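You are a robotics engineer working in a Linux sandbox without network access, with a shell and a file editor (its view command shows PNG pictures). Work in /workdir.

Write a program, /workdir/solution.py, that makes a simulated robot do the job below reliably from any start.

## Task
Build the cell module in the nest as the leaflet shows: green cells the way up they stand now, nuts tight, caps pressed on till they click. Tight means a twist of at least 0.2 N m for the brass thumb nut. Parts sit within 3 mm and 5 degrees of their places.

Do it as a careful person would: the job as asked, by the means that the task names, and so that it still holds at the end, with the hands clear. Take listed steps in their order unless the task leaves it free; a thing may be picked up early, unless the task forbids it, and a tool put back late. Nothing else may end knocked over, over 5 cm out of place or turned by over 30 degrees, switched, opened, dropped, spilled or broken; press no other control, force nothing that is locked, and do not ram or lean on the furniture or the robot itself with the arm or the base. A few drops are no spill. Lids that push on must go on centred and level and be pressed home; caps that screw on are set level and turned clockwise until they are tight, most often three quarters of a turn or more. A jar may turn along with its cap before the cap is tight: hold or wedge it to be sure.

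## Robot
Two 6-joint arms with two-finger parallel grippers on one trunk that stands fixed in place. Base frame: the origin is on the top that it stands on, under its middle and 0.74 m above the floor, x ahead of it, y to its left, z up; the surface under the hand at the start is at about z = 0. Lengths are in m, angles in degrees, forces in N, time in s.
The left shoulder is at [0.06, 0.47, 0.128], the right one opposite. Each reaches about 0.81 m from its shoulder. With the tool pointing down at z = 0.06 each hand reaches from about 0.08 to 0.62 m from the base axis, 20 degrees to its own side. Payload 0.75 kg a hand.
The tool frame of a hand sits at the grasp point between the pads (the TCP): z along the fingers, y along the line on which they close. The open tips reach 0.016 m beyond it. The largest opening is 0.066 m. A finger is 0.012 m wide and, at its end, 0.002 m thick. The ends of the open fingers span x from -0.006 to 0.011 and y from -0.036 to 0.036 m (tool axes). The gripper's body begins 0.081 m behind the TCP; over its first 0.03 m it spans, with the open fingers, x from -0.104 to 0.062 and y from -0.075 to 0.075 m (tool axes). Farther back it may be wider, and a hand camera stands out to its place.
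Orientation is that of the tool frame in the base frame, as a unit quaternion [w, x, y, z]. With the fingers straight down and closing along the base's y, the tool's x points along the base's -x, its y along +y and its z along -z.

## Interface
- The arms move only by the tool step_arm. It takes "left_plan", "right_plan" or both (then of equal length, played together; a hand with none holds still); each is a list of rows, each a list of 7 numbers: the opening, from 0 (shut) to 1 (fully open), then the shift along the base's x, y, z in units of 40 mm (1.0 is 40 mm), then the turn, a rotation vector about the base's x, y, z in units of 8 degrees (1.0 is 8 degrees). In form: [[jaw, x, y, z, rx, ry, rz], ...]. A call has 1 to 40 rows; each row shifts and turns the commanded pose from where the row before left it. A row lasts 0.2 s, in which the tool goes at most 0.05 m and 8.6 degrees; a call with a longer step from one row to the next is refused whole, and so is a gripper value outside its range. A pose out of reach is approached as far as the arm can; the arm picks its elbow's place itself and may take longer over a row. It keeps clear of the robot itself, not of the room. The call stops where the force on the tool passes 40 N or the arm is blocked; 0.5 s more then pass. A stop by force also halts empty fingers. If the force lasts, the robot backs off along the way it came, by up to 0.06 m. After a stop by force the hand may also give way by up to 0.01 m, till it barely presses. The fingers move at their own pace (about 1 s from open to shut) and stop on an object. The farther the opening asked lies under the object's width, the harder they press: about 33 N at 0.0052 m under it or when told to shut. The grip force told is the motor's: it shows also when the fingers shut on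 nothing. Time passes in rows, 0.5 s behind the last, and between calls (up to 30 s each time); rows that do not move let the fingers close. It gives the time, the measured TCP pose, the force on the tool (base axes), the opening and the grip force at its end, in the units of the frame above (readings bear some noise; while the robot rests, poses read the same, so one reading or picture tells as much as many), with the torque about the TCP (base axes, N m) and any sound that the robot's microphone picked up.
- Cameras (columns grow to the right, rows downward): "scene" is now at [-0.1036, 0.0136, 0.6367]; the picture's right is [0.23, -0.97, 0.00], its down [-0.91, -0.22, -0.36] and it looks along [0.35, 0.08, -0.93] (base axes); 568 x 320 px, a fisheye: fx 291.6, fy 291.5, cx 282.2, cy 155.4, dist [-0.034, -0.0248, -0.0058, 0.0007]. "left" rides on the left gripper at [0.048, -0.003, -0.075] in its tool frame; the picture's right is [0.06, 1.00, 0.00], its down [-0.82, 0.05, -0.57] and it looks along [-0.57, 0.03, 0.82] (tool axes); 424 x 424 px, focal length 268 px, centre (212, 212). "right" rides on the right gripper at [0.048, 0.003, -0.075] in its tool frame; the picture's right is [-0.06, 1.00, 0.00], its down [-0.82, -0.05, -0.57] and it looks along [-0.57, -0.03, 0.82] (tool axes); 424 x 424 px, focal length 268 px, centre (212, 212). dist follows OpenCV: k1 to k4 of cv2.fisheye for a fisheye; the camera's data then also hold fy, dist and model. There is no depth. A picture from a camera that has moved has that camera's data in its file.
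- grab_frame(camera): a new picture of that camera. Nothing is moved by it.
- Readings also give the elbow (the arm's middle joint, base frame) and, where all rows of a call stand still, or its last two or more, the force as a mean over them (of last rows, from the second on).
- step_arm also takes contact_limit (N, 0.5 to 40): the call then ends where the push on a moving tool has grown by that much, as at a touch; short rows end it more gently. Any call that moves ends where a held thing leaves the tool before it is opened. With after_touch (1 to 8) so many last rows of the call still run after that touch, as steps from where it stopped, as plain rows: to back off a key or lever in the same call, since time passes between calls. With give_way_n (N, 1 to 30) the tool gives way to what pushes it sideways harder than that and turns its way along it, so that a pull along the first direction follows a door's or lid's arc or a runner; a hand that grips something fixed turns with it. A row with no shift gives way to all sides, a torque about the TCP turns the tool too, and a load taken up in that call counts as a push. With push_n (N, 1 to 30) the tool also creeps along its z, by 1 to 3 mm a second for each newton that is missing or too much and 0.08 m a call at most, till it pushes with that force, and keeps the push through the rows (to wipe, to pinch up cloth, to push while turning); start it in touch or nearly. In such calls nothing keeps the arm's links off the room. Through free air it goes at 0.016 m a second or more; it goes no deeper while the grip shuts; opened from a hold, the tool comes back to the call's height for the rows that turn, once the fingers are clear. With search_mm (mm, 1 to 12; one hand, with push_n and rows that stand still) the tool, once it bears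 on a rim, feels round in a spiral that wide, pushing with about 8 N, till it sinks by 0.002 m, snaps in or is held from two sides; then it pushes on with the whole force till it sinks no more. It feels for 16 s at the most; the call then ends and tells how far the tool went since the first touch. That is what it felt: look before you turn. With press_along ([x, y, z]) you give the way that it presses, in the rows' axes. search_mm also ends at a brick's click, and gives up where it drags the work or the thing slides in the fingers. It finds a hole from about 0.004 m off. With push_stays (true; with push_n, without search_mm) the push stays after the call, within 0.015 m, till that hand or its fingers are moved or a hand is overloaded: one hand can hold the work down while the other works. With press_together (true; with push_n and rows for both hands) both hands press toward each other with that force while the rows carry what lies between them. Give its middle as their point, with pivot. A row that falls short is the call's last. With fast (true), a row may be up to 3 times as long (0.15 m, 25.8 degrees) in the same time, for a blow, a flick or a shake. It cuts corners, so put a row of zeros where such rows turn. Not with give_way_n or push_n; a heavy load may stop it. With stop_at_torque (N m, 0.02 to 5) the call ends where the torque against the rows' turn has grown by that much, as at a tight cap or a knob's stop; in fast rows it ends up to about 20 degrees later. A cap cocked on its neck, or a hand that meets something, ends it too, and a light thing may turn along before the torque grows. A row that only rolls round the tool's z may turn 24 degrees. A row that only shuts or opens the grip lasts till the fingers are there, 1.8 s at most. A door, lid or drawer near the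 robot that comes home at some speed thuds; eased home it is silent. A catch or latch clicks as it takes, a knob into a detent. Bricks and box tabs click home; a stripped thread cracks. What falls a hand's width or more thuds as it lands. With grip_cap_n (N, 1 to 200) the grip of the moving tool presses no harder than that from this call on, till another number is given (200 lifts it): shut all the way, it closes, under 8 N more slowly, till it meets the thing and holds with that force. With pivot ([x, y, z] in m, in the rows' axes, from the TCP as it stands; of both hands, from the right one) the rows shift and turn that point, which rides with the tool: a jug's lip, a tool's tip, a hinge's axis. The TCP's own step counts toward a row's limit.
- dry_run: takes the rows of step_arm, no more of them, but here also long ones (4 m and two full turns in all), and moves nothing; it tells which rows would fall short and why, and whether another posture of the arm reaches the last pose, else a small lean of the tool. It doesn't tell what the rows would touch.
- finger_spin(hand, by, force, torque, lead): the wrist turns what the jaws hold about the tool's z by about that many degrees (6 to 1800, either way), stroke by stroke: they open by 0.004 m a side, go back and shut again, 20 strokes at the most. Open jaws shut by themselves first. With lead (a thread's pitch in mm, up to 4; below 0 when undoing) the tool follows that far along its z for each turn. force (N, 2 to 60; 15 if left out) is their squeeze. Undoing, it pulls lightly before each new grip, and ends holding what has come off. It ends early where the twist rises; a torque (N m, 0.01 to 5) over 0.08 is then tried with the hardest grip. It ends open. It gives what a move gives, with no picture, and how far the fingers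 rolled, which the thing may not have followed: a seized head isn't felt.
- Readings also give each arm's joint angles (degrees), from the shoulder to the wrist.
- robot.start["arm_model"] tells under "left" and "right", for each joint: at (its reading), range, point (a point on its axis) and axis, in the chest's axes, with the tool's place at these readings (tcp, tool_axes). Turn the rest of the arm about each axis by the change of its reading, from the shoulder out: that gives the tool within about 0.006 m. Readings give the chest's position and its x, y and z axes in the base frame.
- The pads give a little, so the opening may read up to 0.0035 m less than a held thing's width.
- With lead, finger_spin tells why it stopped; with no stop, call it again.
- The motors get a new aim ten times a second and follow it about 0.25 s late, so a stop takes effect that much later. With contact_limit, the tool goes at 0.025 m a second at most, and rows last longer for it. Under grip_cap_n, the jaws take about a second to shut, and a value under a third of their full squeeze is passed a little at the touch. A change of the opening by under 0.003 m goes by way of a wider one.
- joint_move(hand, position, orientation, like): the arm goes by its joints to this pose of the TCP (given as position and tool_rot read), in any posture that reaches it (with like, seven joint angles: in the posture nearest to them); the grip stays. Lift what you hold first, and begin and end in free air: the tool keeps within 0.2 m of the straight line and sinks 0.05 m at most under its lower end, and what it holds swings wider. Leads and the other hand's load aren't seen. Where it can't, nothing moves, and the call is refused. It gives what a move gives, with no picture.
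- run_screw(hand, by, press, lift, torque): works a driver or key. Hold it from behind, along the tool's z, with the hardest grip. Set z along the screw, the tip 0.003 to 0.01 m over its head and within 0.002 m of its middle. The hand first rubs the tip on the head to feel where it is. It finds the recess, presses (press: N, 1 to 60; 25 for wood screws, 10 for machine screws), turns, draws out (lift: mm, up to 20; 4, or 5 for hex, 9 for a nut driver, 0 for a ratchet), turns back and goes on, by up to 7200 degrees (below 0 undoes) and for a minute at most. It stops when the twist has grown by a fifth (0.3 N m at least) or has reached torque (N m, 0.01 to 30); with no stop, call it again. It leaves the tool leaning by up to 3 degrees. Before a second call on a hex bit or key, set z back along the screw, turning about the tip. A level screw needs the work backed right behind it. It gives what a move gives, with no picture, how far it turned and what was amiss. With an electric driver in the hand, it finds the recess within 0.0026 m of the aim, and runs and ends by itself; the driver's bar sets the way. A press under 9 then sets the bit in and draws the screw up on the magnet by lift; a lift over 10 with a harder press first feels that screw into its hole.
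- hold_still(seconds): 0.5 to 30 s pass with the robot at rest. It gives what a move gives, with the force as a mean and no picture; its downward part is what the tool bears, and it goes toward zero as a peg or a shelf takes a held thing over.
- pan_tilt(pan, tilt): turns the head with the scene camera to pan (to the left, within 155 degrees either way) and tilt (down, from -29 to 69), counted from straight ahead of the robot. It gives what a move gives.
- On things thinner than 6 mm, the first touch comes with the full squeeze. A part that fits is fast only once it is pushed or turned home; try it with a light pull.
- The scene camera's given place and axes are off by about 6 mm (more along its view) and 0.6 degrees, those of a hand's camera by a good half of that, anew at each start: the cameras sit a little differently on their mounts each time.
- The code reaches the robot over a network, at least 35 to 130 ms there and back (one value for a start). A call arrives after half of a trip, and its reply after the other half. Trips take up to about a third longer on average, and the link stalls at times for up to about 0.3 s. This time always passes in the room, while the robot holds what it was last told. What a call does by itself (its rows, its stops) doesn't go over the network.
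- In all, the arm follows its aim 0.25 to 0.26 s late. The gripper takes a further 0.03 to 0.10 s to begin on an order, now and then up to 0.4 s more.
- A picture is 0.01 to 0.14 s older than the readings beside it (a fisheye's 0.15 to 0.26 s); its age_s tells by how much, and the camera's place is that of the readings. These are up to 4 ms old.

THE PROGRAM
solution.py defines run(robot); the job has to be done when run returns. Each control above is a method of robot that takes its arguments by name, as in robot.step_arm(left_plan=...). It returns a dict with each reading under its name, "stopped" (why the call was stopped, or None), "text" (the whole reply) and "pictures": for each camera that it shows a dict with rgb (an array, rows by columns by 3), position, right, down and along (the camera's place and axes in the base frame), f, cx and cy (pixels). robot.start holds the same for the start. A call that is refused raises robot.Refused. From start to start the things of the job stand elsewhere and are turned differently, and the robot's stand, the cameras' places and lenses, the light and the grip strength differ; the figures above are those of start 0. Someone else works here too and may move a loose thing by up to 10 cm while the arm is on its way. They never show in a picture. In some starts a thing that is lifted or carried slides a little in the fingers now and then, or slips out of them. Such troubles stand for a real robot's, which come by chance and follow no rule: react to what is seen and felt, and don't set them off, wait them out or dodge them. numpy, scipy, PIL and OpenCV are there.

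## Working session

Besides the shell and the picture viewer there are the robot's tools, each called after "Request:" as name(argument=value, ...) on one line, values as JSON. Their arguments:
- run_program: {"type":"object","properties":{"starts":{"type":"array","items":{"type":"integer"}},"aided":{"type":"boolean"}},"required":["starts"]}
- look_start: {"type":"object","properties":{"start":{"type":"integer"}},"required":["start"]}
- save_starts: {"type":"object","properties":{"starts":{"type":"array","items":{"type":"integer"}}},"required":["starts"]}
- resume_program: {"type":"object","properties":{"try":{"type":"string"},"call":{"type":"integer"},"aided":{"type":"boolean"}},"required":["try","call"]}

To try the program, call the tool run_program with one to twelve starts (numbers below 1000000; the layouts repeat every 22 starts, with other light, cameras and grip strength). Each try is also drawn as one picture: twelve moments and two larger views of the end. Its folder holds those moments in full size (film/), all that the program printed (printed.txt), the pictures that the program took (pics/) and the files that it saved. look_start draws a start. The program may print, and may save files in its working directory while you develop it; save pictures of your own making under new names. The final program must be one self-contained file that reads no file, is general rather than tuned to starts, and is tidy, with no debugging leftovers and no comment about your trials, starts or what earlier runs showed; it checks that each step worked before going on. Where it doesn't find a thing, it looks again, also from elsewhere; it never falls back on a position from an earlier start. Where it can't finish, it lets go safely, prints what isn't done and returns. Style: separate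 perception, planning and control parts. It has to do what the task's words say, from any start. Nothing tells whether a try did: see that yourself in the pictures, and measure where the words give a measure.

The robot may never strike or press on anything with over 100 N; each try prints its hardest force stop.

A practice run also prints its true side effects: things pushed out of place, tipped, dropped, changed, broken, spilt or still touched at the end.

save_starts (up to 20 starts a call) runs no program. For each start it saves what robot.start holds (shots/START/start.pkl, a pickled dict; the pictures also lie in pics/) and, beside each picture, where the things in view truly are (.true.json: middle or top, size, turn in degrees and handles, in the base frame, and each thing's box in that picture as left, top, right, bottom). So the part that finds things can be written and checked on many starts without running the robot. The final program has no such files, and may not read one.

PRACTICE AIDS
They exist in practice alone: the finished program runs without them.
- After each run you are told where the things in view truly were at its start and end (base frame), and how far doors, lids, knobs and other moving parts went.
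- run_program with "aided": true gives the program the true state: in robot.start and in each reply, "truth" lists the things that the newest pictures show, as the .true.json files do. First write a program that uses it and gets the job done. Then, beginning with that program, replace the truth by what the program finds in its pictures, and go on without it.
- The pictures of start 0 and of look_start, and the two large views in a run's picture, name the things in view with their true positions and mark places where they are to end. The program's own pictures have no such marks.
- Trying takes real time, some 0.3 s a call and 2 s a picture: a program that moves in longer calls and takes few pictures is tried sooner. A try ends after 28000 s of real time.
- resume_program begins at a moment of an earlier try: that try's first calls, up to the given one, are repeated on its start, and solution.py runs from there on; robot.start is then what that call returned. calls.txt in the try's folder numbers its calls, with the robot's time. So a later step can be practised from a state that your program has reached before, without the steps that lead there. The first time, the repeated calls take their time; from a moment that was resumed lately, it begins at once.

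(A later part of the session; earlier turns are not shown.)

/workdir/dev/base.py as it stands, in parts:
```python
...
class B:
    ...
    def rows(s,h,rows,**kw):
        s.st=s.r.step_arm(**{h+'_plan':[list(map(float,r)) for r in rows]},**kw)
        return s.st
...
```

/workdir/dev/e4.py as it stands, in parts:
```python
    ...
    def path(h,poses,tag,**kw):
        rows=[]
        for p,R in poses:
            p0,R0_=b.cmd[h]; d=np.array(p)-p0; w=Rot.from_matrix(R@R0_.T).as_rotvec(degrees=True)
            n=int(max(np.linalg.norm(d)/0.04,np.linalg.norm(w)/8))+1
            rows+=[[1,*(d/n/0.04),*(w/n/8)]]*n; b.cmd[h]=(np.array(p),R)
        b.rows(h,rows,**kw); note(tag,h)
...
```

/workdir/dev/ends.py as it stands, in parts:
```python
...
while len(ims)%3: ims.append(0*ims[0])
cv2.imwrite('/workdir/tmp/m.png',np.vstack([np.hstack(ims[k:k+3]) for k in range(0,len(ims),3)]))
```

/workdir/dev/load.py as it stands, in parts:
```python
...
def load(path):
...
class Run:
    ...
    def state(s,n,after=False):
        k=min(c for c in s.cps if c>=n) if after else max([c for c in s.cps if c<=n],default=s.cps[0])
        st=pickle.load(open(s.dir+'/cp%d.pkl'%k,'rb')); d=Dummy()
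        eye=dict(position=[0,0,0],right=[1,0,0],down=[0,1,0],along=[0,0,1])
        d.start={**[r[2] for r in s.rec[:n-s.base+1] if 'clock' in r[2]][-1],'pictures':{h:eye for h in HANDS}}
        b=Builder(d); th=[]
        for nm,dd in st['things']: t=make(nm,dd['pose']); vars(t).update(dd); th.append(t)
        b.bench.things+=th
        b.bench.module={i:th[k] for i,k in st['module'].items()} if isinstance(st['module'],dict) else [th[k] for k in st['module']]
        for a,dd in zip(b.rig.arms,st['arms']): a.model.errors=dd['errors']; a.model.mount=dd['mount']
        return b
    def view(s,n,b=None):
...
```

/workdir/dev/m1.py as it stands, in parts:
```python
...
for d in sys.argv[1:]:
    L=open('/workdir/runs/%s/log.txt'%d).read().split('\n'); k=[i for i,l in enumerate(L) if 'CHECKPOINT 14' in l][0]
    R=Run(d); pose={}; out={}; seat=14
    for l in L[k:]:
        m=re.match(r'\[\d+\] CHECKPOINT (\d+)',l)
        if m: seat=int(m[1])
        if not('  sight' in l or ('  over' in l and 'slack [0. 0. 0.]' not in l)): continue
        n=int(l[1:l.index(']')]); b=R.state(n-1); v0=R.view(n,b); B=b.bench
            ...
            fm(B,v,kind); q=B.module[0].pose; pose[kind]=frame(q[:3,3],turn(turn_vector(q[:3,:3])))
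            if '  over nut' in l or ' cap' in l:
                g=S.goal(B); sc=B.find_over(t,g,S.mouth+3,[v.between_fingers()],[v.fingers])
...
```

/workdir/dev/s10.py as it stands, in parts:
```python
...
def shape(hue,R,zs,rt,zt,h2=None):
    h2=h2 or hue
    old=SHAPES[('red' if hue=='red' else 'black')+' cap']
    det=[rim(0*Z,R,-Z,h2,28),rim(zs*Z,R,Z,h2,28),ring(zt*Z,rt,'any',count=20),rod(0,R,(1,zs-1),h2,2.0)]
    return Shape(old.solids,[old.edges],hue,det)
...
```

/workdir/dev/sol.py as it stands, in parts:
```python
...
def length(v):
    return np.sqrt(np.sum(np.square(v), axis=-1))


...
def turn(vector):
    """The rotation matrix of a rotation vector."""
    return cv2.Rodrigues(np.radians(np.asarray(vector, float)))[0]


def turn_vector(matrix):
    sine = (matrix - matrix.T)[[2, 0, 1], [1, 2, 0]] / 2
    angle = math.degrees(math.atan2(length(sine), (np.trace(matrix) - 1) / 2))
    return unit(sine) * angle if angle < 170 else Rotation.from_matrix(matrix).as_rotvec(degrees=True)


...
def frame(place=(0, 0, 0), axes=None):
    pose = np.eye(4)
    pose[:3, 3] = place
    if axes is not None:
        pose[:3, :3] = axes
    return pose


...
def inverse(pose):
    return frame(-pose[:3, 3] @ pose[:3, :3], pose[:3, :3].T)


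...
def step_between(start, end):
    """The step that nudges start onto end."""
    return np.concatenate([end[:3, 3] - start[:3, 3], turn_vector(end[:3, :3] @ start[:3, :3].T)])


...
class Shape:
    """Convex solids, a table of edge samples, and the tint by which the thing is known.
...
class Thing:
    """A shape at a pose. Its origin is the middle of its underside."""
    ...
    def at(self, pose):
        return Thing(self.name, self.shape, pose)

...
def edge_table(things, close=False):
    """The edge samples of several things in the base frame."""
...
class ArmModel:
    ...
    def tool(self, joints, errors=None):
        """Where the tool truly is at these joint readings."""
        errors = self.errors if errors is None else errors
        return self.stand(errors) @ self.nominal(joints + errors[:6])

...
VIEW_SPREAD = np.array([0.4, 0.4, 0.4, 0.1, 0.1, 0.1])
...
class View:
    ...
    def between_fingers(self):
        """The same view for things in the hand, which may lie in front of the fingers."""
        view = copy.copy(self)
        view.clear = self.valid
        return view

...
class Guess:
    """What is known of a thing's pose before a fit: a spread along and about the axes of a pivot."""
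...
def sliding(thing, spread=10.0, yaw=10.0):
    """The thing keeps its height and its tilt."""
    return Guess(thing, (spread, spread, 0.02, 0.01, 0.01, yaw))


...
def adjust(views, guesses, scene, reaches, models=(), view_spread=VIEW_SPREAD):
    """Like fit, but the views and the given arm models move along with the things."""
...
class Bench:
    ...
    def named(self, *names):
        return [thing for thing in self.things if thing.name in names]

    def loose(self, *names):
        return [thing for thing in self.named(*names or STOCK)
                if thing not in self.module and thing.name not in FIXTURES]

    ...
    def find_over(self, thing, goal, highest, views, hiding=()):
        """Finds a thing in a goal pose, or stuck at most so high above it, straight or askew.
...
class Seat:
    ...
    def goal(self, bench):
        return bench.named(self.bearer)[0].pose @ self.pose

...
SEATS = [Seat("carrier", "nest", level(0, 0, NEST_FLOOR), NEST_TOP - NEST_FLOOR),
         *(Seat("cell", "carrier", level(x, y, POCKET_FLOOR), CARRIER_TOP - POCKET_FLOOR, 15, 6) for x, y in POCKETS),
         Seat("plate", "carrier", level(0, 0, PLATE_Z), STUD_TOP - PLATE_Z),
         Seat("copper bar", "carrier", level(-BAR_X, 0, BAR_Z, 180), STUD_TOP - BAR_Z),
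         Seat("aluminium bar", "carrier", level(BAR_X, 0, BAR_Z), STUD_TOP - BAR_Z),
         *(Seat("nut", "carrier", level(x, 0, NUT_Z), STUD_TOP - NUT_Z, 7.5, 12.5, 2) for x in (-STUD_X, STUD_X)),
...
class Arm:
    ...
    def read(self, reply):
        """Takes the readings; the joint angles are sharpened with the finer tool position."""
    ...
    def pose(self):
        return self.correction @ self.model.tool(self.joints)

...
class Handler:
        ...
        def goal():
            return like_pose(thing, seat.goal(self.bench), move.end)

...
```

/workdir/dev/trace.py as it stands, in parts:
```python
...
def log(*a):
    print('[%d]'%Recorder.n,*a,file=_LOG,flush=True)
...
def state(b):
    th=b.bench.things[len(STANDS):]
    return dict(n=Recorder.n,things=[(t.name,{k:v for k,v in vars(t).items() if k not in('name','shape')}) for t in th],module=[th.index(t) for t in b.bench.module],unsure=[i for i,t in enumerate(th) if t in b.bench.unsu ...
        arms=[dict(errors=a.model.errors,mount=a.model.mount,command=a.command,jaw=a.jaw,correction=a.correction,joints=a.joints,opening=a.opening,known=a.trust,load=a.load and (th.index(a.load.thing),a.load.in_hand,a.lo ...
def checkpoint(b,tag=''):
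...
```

```bash
cd /workdir && for s in 52 70; do awk '/CHECKPOINT 17/{f=1} f' runs/037_start$s/log.txt | cut -c1-170 | head -42; echo; done
```

```text
[522] CHECKPOINT 17 nut t=0 cpu 99
[522] PLAN nut right cost 0.00 final [ 202.1 -216.4    0. ] [ 0.  -0.  59.6] lean 0 0 grip [ 0.  0. 20.] [  0. 180.   0.] open 40 40
[525]   confirm nut True 0.67 first 0.67 [-0.17 -0.04  0.   -0.   -0.   -0.  ]
[530]     shut 25.6 [1.4 3.  6.9]
[533]   sight 0.51 moved [ 0.43 -0.08 -0.02 -0.04  0.23  0.01] slack [-0.45 -0.24  0.78] off [-0.36 -3.23 58.15 -0.52  0.2   0.08]
[534]     bring [-0.17 -0.35 27.56 -0.13  0.16 -0.03] [1.2 1.1 3.6]
[535]   sight 0.61 moved [ 1.68  0.23 -2.25 -0.03  3.36 -0.  ] slack [-0.26 -0.5   0.8 ] off [-0.97 -2.02 29.81 -3.08  1.78  0.02]
[536]     bring [ 0.5  -0.21 17.96 -0.34  0.3  -0.15] [ 7.6 13.1 -0.5]
[537]   >> step_arm stopped in row 5 (right hand): the force on the tool changed by as much as 
[537]     bring [ 0.11  0.97 14.09  0.22 -0.01 -0.15] [-3.5 -5.5 -3.3]
[538]     bring [ 0.33 -0.26 12.97 -0.01 -0.13  0.1 ] [1.7 2.2 7.4]
[539]     bring [ 0.53 -0.53 12.77 -0.01 -0.12 -0.15] [ 1.2 -0.9 13.3]
[540]   sight 0.70 moved [ 0.97  0.11 -0.27  0.05  5.53 -0.02] slack [-0.47 -0.46  0.61] off [-0.31 -1.19 12.82 -4.81  2.56 -0.13]
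[543]     bring [-0.34  0.06 24.8  -0.35  0.22  0.23] [ 7.2 12.6 -1.6]
[544]   sight 0.74 moved [ 0.22  0.06 -0.24  0.08  1.17 -0.04] slack [-0.26 -0.22  0.91] off [-0.32 -0.04 25.22 -1.52  0.73  0.22]
[545]     bring [-0.07 -0.24 19.77 -0.27  0.18 -0.12] [ 7.2 11.4  0.4]
[546]   >> step_arm stopped in row 5 (right hand): the force on the tool changed by as much as 
[546]     bring [ 0.99  2.02 14.14  0.82 -0.38 -0.18] [-0.3  0.8 -0.5]
[547]     bring [ 1.73  3.69 14.09  1.26 -0.67 -0.09] [1.5 4.  7.4]
[548]   sight 0.68 moved [ 0.54 -0.06 -0.35  0.12  4.39 -0.07] slack [-0.19 -0.26  1.02] off [ 1.48  3.08 14.39 -2.65  1.44 -0.07]
[551]     bring [ 0.88 -0.36 24.14 -0.49  0.13 -0.16] [ 6.5 11.5 -0.9]
[552]   sight 0.70 moved [ 0.06 -0.   -0.12  0.04 -0.03 -0.03] slack [-0.45 -0.7   1.31] off [ 0.62 -0.82 24.59 -0.44  0.03 -0.14]
[553]     bring [-0.94  0.44 21.98  0.18  0.14  0.27] [5.1 8.9 1. ]
[554]     bring [-0.63  0.57 18.93  0.24  0.03  0.28] [0.5 1.3 4.4]
[555]     bring [ 0.17  0.23 16.66  0.2  -0.19  0.01] [1.4 2.6 4.2]
[556]     bring [ 1.48  2.9  14.53  1.08 -0.58 -0.05] [ 0.4 -0.2 15.3]
[557]   sight 0.61 moved [ 0.24 -0.06 -0.08  0.01  0.69 -0.01] slack [-0.28 -1.1   1.23] off [ 1.42  2.34 14.46  0.52 -0.18  0.  ]
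[559]     bring [ 1.32  1.4  29.94  0.3  -0.28  0.01] [ 5.  11.5 -0.8]
[560]   sight 0.61 moved [ 0.15  0.01 -0.15  0.03  0.54 -0.02] slack [-0.34 -0.73  1.62] off [ 1.24  1.44 30.35 -0.29 -0.06 -0.04]
[561]     bring [-0.88  0.8  20.65  0.04  0.08  0.08] [0.7 2.1 3.9]
[562]     bring [-0.27  0.22 18.2   0.05 -0.02  0.15] [0.3 1.7 4.1]
[563]     bring [ 1.85  2.94 14.32  1.14 -0.56 -0.07] [ 0.9  3.5 14.1]
[564]   sight 0.59 moved [ 0.5   0.03 -0.49  0.03  5.25 -0.03] slack [-0.1  -1.54  1.13] off [ 1.71  1.78 14.25 -3.34  2.02 -0.01]
[565] SETBACK the nut does not go into its seat
[565]   FORGET nut [280.5 -81.3 113.9] [-2.3  4.2 60.5]
[565] SETBACK a reckoning failed (<<run_path>.Thing object at 0x7fee808179a0> is not in list)
[565] SETBACK a reckoning failed (<<run_path>.Thing object at 0x7fee808179a0> is not in list)
[565] SETBACK a reckoning failed (<<run_path>.Thing object at 0x7fee808179a0> is not in list)
[565] SETBACK a reckoning failed (<<run_path>.Thing object at 0x7fee808179a0> is not in list)
[565] SETBACK a reckoning failed (<<run_path>.Thing object at 0x7fee808179a0> is not in list)
[565] SETBACK a reckoning failed (<<run_path>.Thing object at 0x7fee808179a0> is not in list)
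[565] SETBACK a reckoning failed (<<run_path>.Thing object at 0x7fee808179a0> is not in list)

[573] CHECKPOINT 17 nut t=0 cpu 108
[573] PLAN nut right cost 0.07 final [ 146.1 -339.1    0. ] [-0.  0. 60.] lean 8 8 grip [ 1.4  0.  19.9] [  -0.  -172.5   -0. ] open 40 40
[576]   confirm nut True 0.64 first 0.61 [ 0.14  0.25  0.    0.   -0.    0.  ]
[581]     shut 25.8 [0.2 1.6 7.8]
[584]   sight 0.51 moved [ 3.11 -0.12 -2.32  0.   10.21  0.  ] slack [-0.23  0.05  0.92] off [-0.91 -3.56 60.28 -9.92  2.78  0.24]
[585]     bring [ 0.51  0.23 26.51 -0.52 -0.    0.34] [ 7.9 12.6  1. ]
[586]   sight 0.49 moved [-0.75 -0.1  -0.03  0.05 -5.18  0.  ] slack [-0.94  0.95  0.88] off [ 0.15  1.71 26.51  4.46 -1.28  0.14]
[587]     bring [ 1.1  -2.67 21.29 -0.45  0.17 -0.07] [ -6.  -11.4  -2.7]
[588]     bring [ 0.12  0.18 19.68 -0.05 -0.01 -0.02] [0.4 1.4 4.3]
[589]     bring [ 1.29  2.82 12.93  0.72 -0.47  0.03] [ 4.8  6.5 14.8]
[590]   sight 0.74 moved [ 2.56  0.01 -2.55  0.09 10.84 -0.02] slack [-0.61  0.93  1.13] off [ 0.77  0.33 15.74 -9.85  2.25  0.07]
[592]     bring [ 1.92 -0.28 28.59 -0.25 -0.11  0.26] [ 7.1 11.9  0.3]
[593]   sight 0.63 moved [ 0.    0.    0.16  0.    1.03 -0.  ] slack [-0.7   0.79  0.85] off [ 2.04 -0.33 28.22 -1.21 -0.05  0.31]
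[594]     bring [ 0.29  0.24 22.12 -0.04  0.03  0.19] [ 7.1 12.3 -0.9]
[595]   >> step_arm stopped in row 6 (right hand): the force on the tool changed by as much as 
[595]     bring [ 1.03  3.58 14.4   0.97 -0.28  0.2 ] [-0.7 -0.5 -0.3]
[596]   sight 0.61 moved [ 0.56 -0.07 -0.22  0.11  5.6  -0.07] slack [-0.63  0.71  0.88] off [ 0.76  2.87 14.46 -4.52  1.16  0.28]
[599]     bring [ 0.47 -0.44 26.   -0.38  0.01  0.1 ] [ 6.8 12.4 -0.3]
[600]   sight 0.63 moved [ 0.08 -0.02  0.07  0.05  0.77 -0.04] slack [-1.16  0.74  0.96] off [ 0.26 -0.59 25.97 -1.2   0.01 -0.03]
[601]     bring [-0.24  0.04 21.38  0.01 -0.12  0.22] [ 7.3 10.9 -0.4]
[602]     bring [ 1.24  3.18 14.26  1.06 -0.23 -0.04] [ 1.6  2.3 15.4]
[603]   sight 0.62 moved [ 0.33  0.04 -0.5   0.03  4.68 -0.02] slack [-0.97  0.72  0.75] off [ 1.07  2.87 14.49 -3.43  0.93  0.14]
[605]     bring [ 0.93  0.03 26.51 -0.35  0.05  0.29] [ 6.9 11.4  0. ]
[606]   sight 0.61 moved [ 0.06  0.01 -0.03 -0.02  0.04  0.02] slack [-1.41  0.71  0.87] off [ 0.7   0.01 26.77 -0.28  0.06  0.12]
[607]     bring [ 0.7   0.49 20.71  0.26 -0.11  0.05] [1.  1.4 3.1]
[608]     bring [ 1.82 -0.29 18.27 -0.18 -0.29 -0.01] [-1.4 -2.7  0.9]
[609]     bring [-0.49  0.17 17.19 -0.06  0.14 -0.01] [2.5 3.8 3.1]
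[610]     bring [ 0.6   3.31 13.75  1.27 -0.57  0.18] [ 1.2  1.6 14.3]
[611]   sight 0.55 moved [ 0.51  0.01 -0.54  0.06  5.17 -0.07] slack [-1.18  0.62  0.99] off [ 0.51  2.55 14.13 -3.8   0.61  0.36]
[612] SETBACK the nut does not go into its seat
[612]   FORGET nut [276.3 -82.4 113.7] [-3.1  3.5 76. ]
[612] SETBACK a reckoning failed (<<run_path>.Thing object at 0x7f54cdb0c910> is not in list)
[612] SETBACK a reckoning failed (<<run_path>.Thing object at 0x7f54cdb0c910> is not in list)
[612] SETBACK a reckoning failed (<<run_path>.Thing object at 0x7f54cdb0c910> is not in list)
[612] SETBACK a reckoning failed (<<run_path>.Thing object at 0x7f54cdb0c910> is not in list)
[612] SETBACK a reckoning failed (<<run_path>.Thing object at 0x7f54cdb0c910> is not in list)
[612] SETBACK a reckoning failed (<<run_path>.Thing object at 0x7f54cdb0c910> is not in list)
[612] SETBACK a reckoning failed (<<run_path>.Thing object at 0x7f54cdb0c910> is not in list)
[612] SETBACK a reckoning failed (<<run_path>.Thing object at 0x7f54cdb0c910> is not in list)
[612] SETBACK a reckoning failed (<<run_path>.Thing object at 0x7f54cdb0c910> is not in list)
[612] SETBACK a reckoning failed (<<run_path>.Thing object at 0x7f54cdb0c910> is not in list)
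[612] SETBACK a reckoning failed (<<run_path>.Thing object at 0x7f54cdb0c910> is not in list)
```

```bash
cd /workdir/dev && cat > cr.py <<'E'
import cv2,numpy as np,glob,sys
# cr.py size run:n,n,n ...
S=int(sys.argv[1]); rows=[]
for a in sys.argv[2:]:
    d,ns=a.split(':'); ims=[]
    for n in ns.split(','):
        f=glob.glob('/workdir/runs/%s/o%04d*'%(d.replace('_','_start'),int(n)))[0]; im=cv2.imread(f)
        c=im[360:800,200:640] if 'over' in f else im[270:710,200:640]
        c=cv2.resize(c,(S,S),interpolation=cv2.INTER_CUBIC); cv2.putText(c,n,(4,16),0,.55,(0,255,255),1); ims.append(c)
    rows.append(np.hstack(ims))
cv2.imwrite('/workdir/tmp/m.png',np.vstack(rows))
E
python cr.py 400 037_52:533,535,540,548 037_70:584,586,590,600
```

```text
(no output)
```

View /workdir/tmp/m.png

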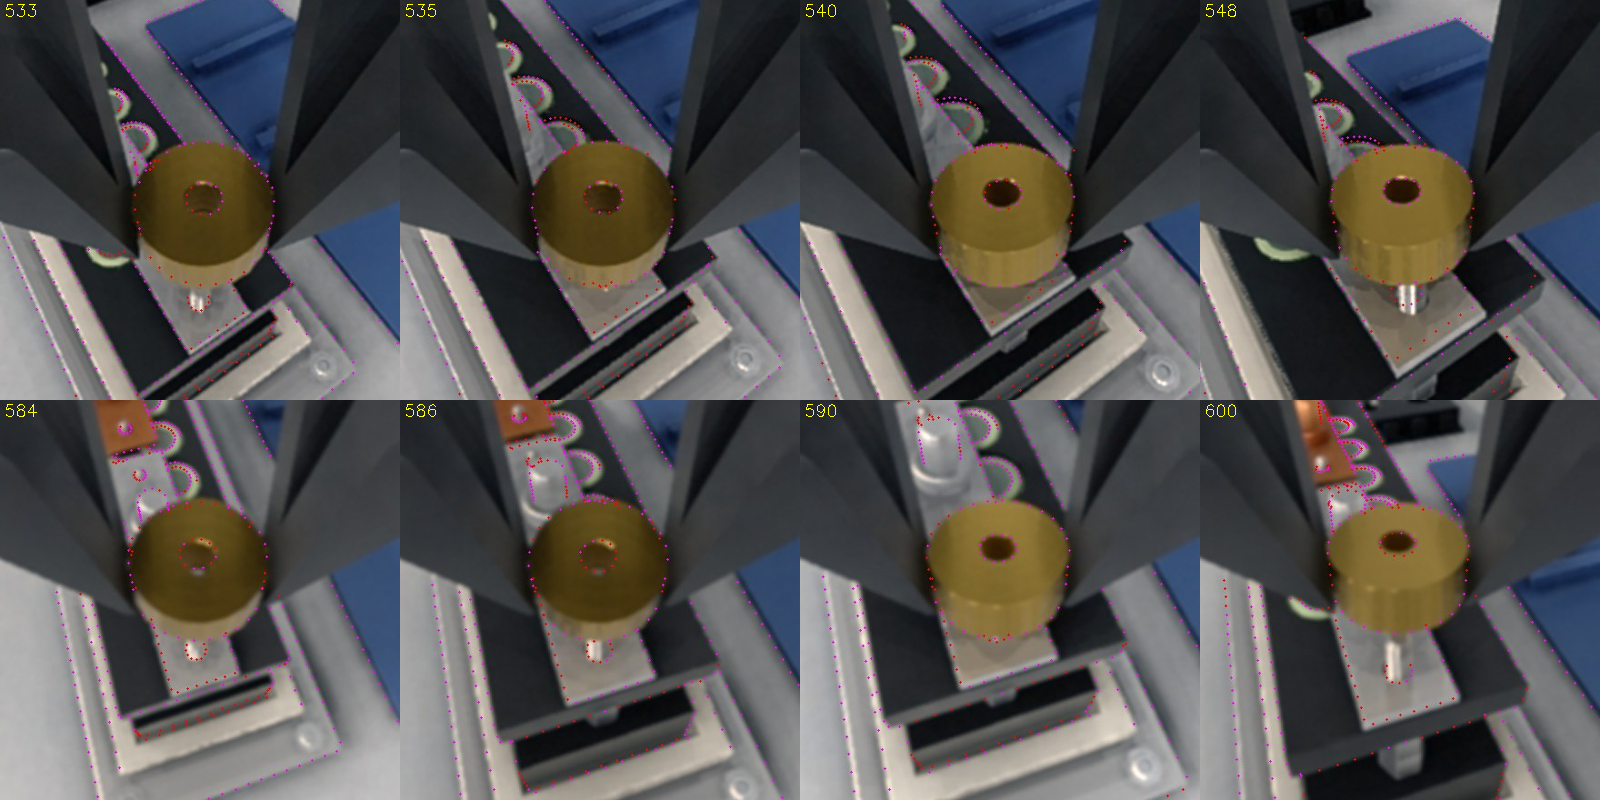

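```bash
cd /workdir/dev && python - <<'E'
s=open('trace.py').read()
s=s.replace("load=a.load and (th.index(a.load.thing),","load=a.load and a.load.thing in th and (th.index(a.load.thing),")
open('trace.py','w').write(s)
E
cat > m2.py <<'E'
from load import *
import re,sol,copy
def fm(self,view,kind):
    base=self.module[0].pose
    parts={'carrier':self.module[:1],'plate':self.module[13:14],'cells':self.module[1:13],'top':self.module[1:13]+self.module[14:]}.get(kind.split('_')[0],self.module)
    whole=Thing('module',Shape(self.module[13].shape.solids,[edge_table([p.at(inverse(base)@p.pose) for p in parts],True)]),base)
    z=0.3 if '_z' in kind else 0.02
    guesses=[Guess(whole,(.5,.5,z,.01,.01,.3))]+[sliding(m,0.05,0.02) for m in self.named('nest','rest')]
    adjust([view],guesses,self.things+([view.fingers] if 0 else []),(6,4,3,2,2),view_spread=3*VIEW_SPREAD)
    for part in self.module: part.pose=whole.pose@inverse(base)@part.pose
KINDS=('carrier','plate','all','all_z','top_z','cells_z'); res=[]
for d in sys.argv[2:]:
    L=open('/workdir/runs/%s/log.txt'%d).read().split('\n'); k=[i for i,l in enumerate(L) if 'CHECKPOINT 14' in l][0]
    R=Run(d); R.cps=[c for c in R.cps if os.path.getsize(R.dir+'/cp%d.pkl'%c)]; pose={}; seat=14
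    for l in L[k:]:
        m=re.match(r'\[\d+\] CHECKPOINT (\d+)',l)
        if m: seat=int(m[1])
        if not('  sight' in l or ('  over' in l and 'slack [0. 0. 0.]' not in l)): continue
        n=int(l[1:l.index(']')]); b=R.state(n-1); v0=R.view(n,b); B=b.bench; S=SEATS[seat]
        if length((v0.tool-S.goal(B))[:2,3])>40: continue
        for kind in KINDS:
            v=copy.copy(v0); p=pose.setdefault(kind,B.module[0].pose)
            for part,s in zip(B.module,SEATS): part.pose=p if s is SEATS[0] else p@s.pose
            fm(B,v,kind); pose[kind]=q=frame(B.module[0].pose[:3,3],turn(turn_vector(B.module[0].pose[:3,:3]))); off=None; g=S.goal(B)
            if '  over nut' in l or ' cap' in l:
                t=min(B.loose(S.name),key=lambda t:length(t.centre-g[:3,3])); keep=t.pose
                sc=B.find_over(t,g,S.mouth+3,[v.between_fingers()],[v.fingers])
                if sc>0.3: off=step_between(g,t.pose)[:3]
                t.pose=keep
            res.append((d,n,seat,kind,q[:3,3],v.slack,off,g[:3,3]-v.tool[:3,3]))
pickle.dump(res,open('/workdir/tmp/m2%s.pkl'%sys.argv[1],'wb'))
E
cat > m3.py <<'E'
import pickle,numpy as np
np.set_printoptions(precision=2,suppress=True,linewidth=220)
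res=sum((pickle.load(open('/workdir/tmp/m2%s.pkl'%k,'rb')) for k in 'ab'),[])
for kind in dict.fromkeys(r[3] for r in res):
    R=[r for r in res if r[3]==kind]; o=np.array([r[6] for r in R if r[6] is not None and r[2]<18]); c=np.array([r[6] for r in R if r[6] is not None and r[2]>=18])
    sd=[np.hypot(*np.std([r[4] for r in R if r[0]==d],0)[:2]) for d in sorted({r[0] for r in R})]
    print('%-8s'%kind,'nut off',np.percentile(np.hypot(*o.T[:2]),[50,90,99]),'cap',np.percentile(np.hypot(*c.T[:2]),[50,90]),'capz %.1f+-%.1f'%(c[:,2].mean(),c[:,2].std()),'wander %.2f %.2f'%(np.mean(sd),max(sd)),'z',np.percentile([r[4][2] for r in R],[5,50,95]),*[r[7].round(1) for r in R if (r[0][-2:],r[1]) in (('52',564),('70',611))])
E
time (python m2.py a 036_start{42,43,45,46,80} 037_start{47,50,52} > ../tmp/a.txt 2>&1 & python m2.py b 037_start{53,55,56,60,66,70,73} > ../tmp/b.txt 2>&1; wait); tail -3 ../tmp/a.txt ../tmp/b.txt 2>/dev/null; python m3.py
```

```text
real	0m46.985s
user	0m57.901s
sys	0m0.615s
Traceback (most recent call last):
  File "/workdir/dev/m3.py", line 3, in <module>
    res=sum((pickle.load(open('/workdir/tmp/m2%s.pkl'%k,'rb')) for k in 'ab'),[])
  File "/workdir/dev/m3.py", line 3, in <genexpr>
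    res=sum((pickle.load(open('/workdir/tmp/m2%s.pkl'%k,'rb')) for k in 'ab'),[])
                         ~~~~^^^^^^^^^^^^^^^^^^^^^^^^^^^^^^^^
FileNotFoundError: [Errno 2] No such file or directory: '/workdir/tmp/m2a.pkl'
```

```bash
cd /workdir/dev && tail -n 4 ../tmp/a.txt; sed -i "s/if '  over nut' in l or ' cap' in l:/if ('  over nut' in l or ' cap' in l) and B.loose(S.name):/" m2.py && python m2.py a 036_start{42,43,45,46,80} 037_start{47,50,52} 2>&1 | tail -n 4; python m3.py
```

```text
Traceback (most recent call last):
  File "/workdir/dev/m2.py", line 26, in <module>
    t=min(B.loose(S.name),key=lambda t:length(t.centre-g[:3,3])); keep=t.pose
ValueError: min() iterable argument is emptyTraceback (most recent call last):
  File "/workdir/dev/m3.py", line 3, in <module>
    res=sum((pickle.load(open('/workdir/tmp/m2%s.pkl'%k,'rb')) for k in 'ab'),[])
  File "/workdir/dev/m3.py", line 3, in <genexpr>
    res=sum((pickle.load(open('/workdir/tmp/m2%s.pkl'%k,'rb')) for k in 'ab'),[])
                         ~~~~^^^^^^^^^^^^^^^^^^^^^^^^^^^^^^^^
FileNotFoundError: [Errno 2] No such file or directory: '/workdir/tmp/m2b.pkl'
```

```bash
cd /workdir/dev && python m2.py b 037_start{53,55,56,60,66,70,73} 2>&1 | tail -n 4; python m3.py
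```

```text
carrier  nut off [0.86 1.69 2.49] cap [1.28 1.91] capz 1.8+-1.1 wander 0.58 1.11 z [11.98 11.99 12.  ] [ -3.2  -7.  -31.1] [ -1.3  -5.3 -30. ]
plate    nut off [0.76 1.5  2.57] cap [0.63 1.24] capz 1.5+-1.1 wander 0.84 1.37 z [11.99 12.   12.02] [ -2.4  -2.4 -31. ] [ -0.4  -3.1 -30.3]
all      nut off [0.75 1.7  3.75] cap [0.55 0.82] capz 2.0+-3.5 wander 0.92 2.99 z [11.98 12.   12.02] [ -2.9  -7.1 -29.9] [ -1.1  -2.7 -29.5]
all_z    nut off [0.74 1.65 3.25] cap [0.55 0.77] capz 1.8+-3.5 wander 0.88 3.23 z [12.07 12.92 13.64] [ -3.2  -7.3 -29.5] [ -1.3  -3.4 -28.7]
top_z    nut off [0.74 1.75 3.17] cap [0.54 1.9 ] capz 1.1+-2.5 wander 0.83 1.75 z [12.06 12.96 13.7 ] [ -3.2  -5.9 -29.3] [ -1.2  -2.9 -29.2]
cells_z  nut off [0.7  1.82 3.28] cap [0.7  2.22] capz 0.8+-1.1 wander 0.82 1.78 z [11.95 12.84 13.58] [ -3.9  -7.2 -29.5] [ -1.3  -3.5 -29. ]
```

```bash
cd /workdir; ls; wc -l src/*; ls runs | tail -30
```

```text
bak
build.py
dev
pics
runs
shots
solution.py
src
start0
tmp
   232 src/10_geometry.py
   271 src/20_shapes.py
   144 src/25_robot.py
   302 src/30_views.py
   277 src/35_finding.py
   189 src/40_bench.py
   350 src/45_planning.py
    96 src/48_seats.py
   196 src/50_control.py
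   270 src/60_handling.py
   213 src/70_job.py
  2540 total
032_start31
032_start33
032_start49
033_start34
033_start38
033_start59
033_start63
033_start71
034_start13
034_start14
034_start17
034_start4
034_start85
035_start14
035_start17
036_start42
036_start43
036_start45
036_start46
036_start80
037_start47
037_start50
037_start52
037_start53
037_start55
037_start56
037_start60
037_start66
037_start70
037_start73
```

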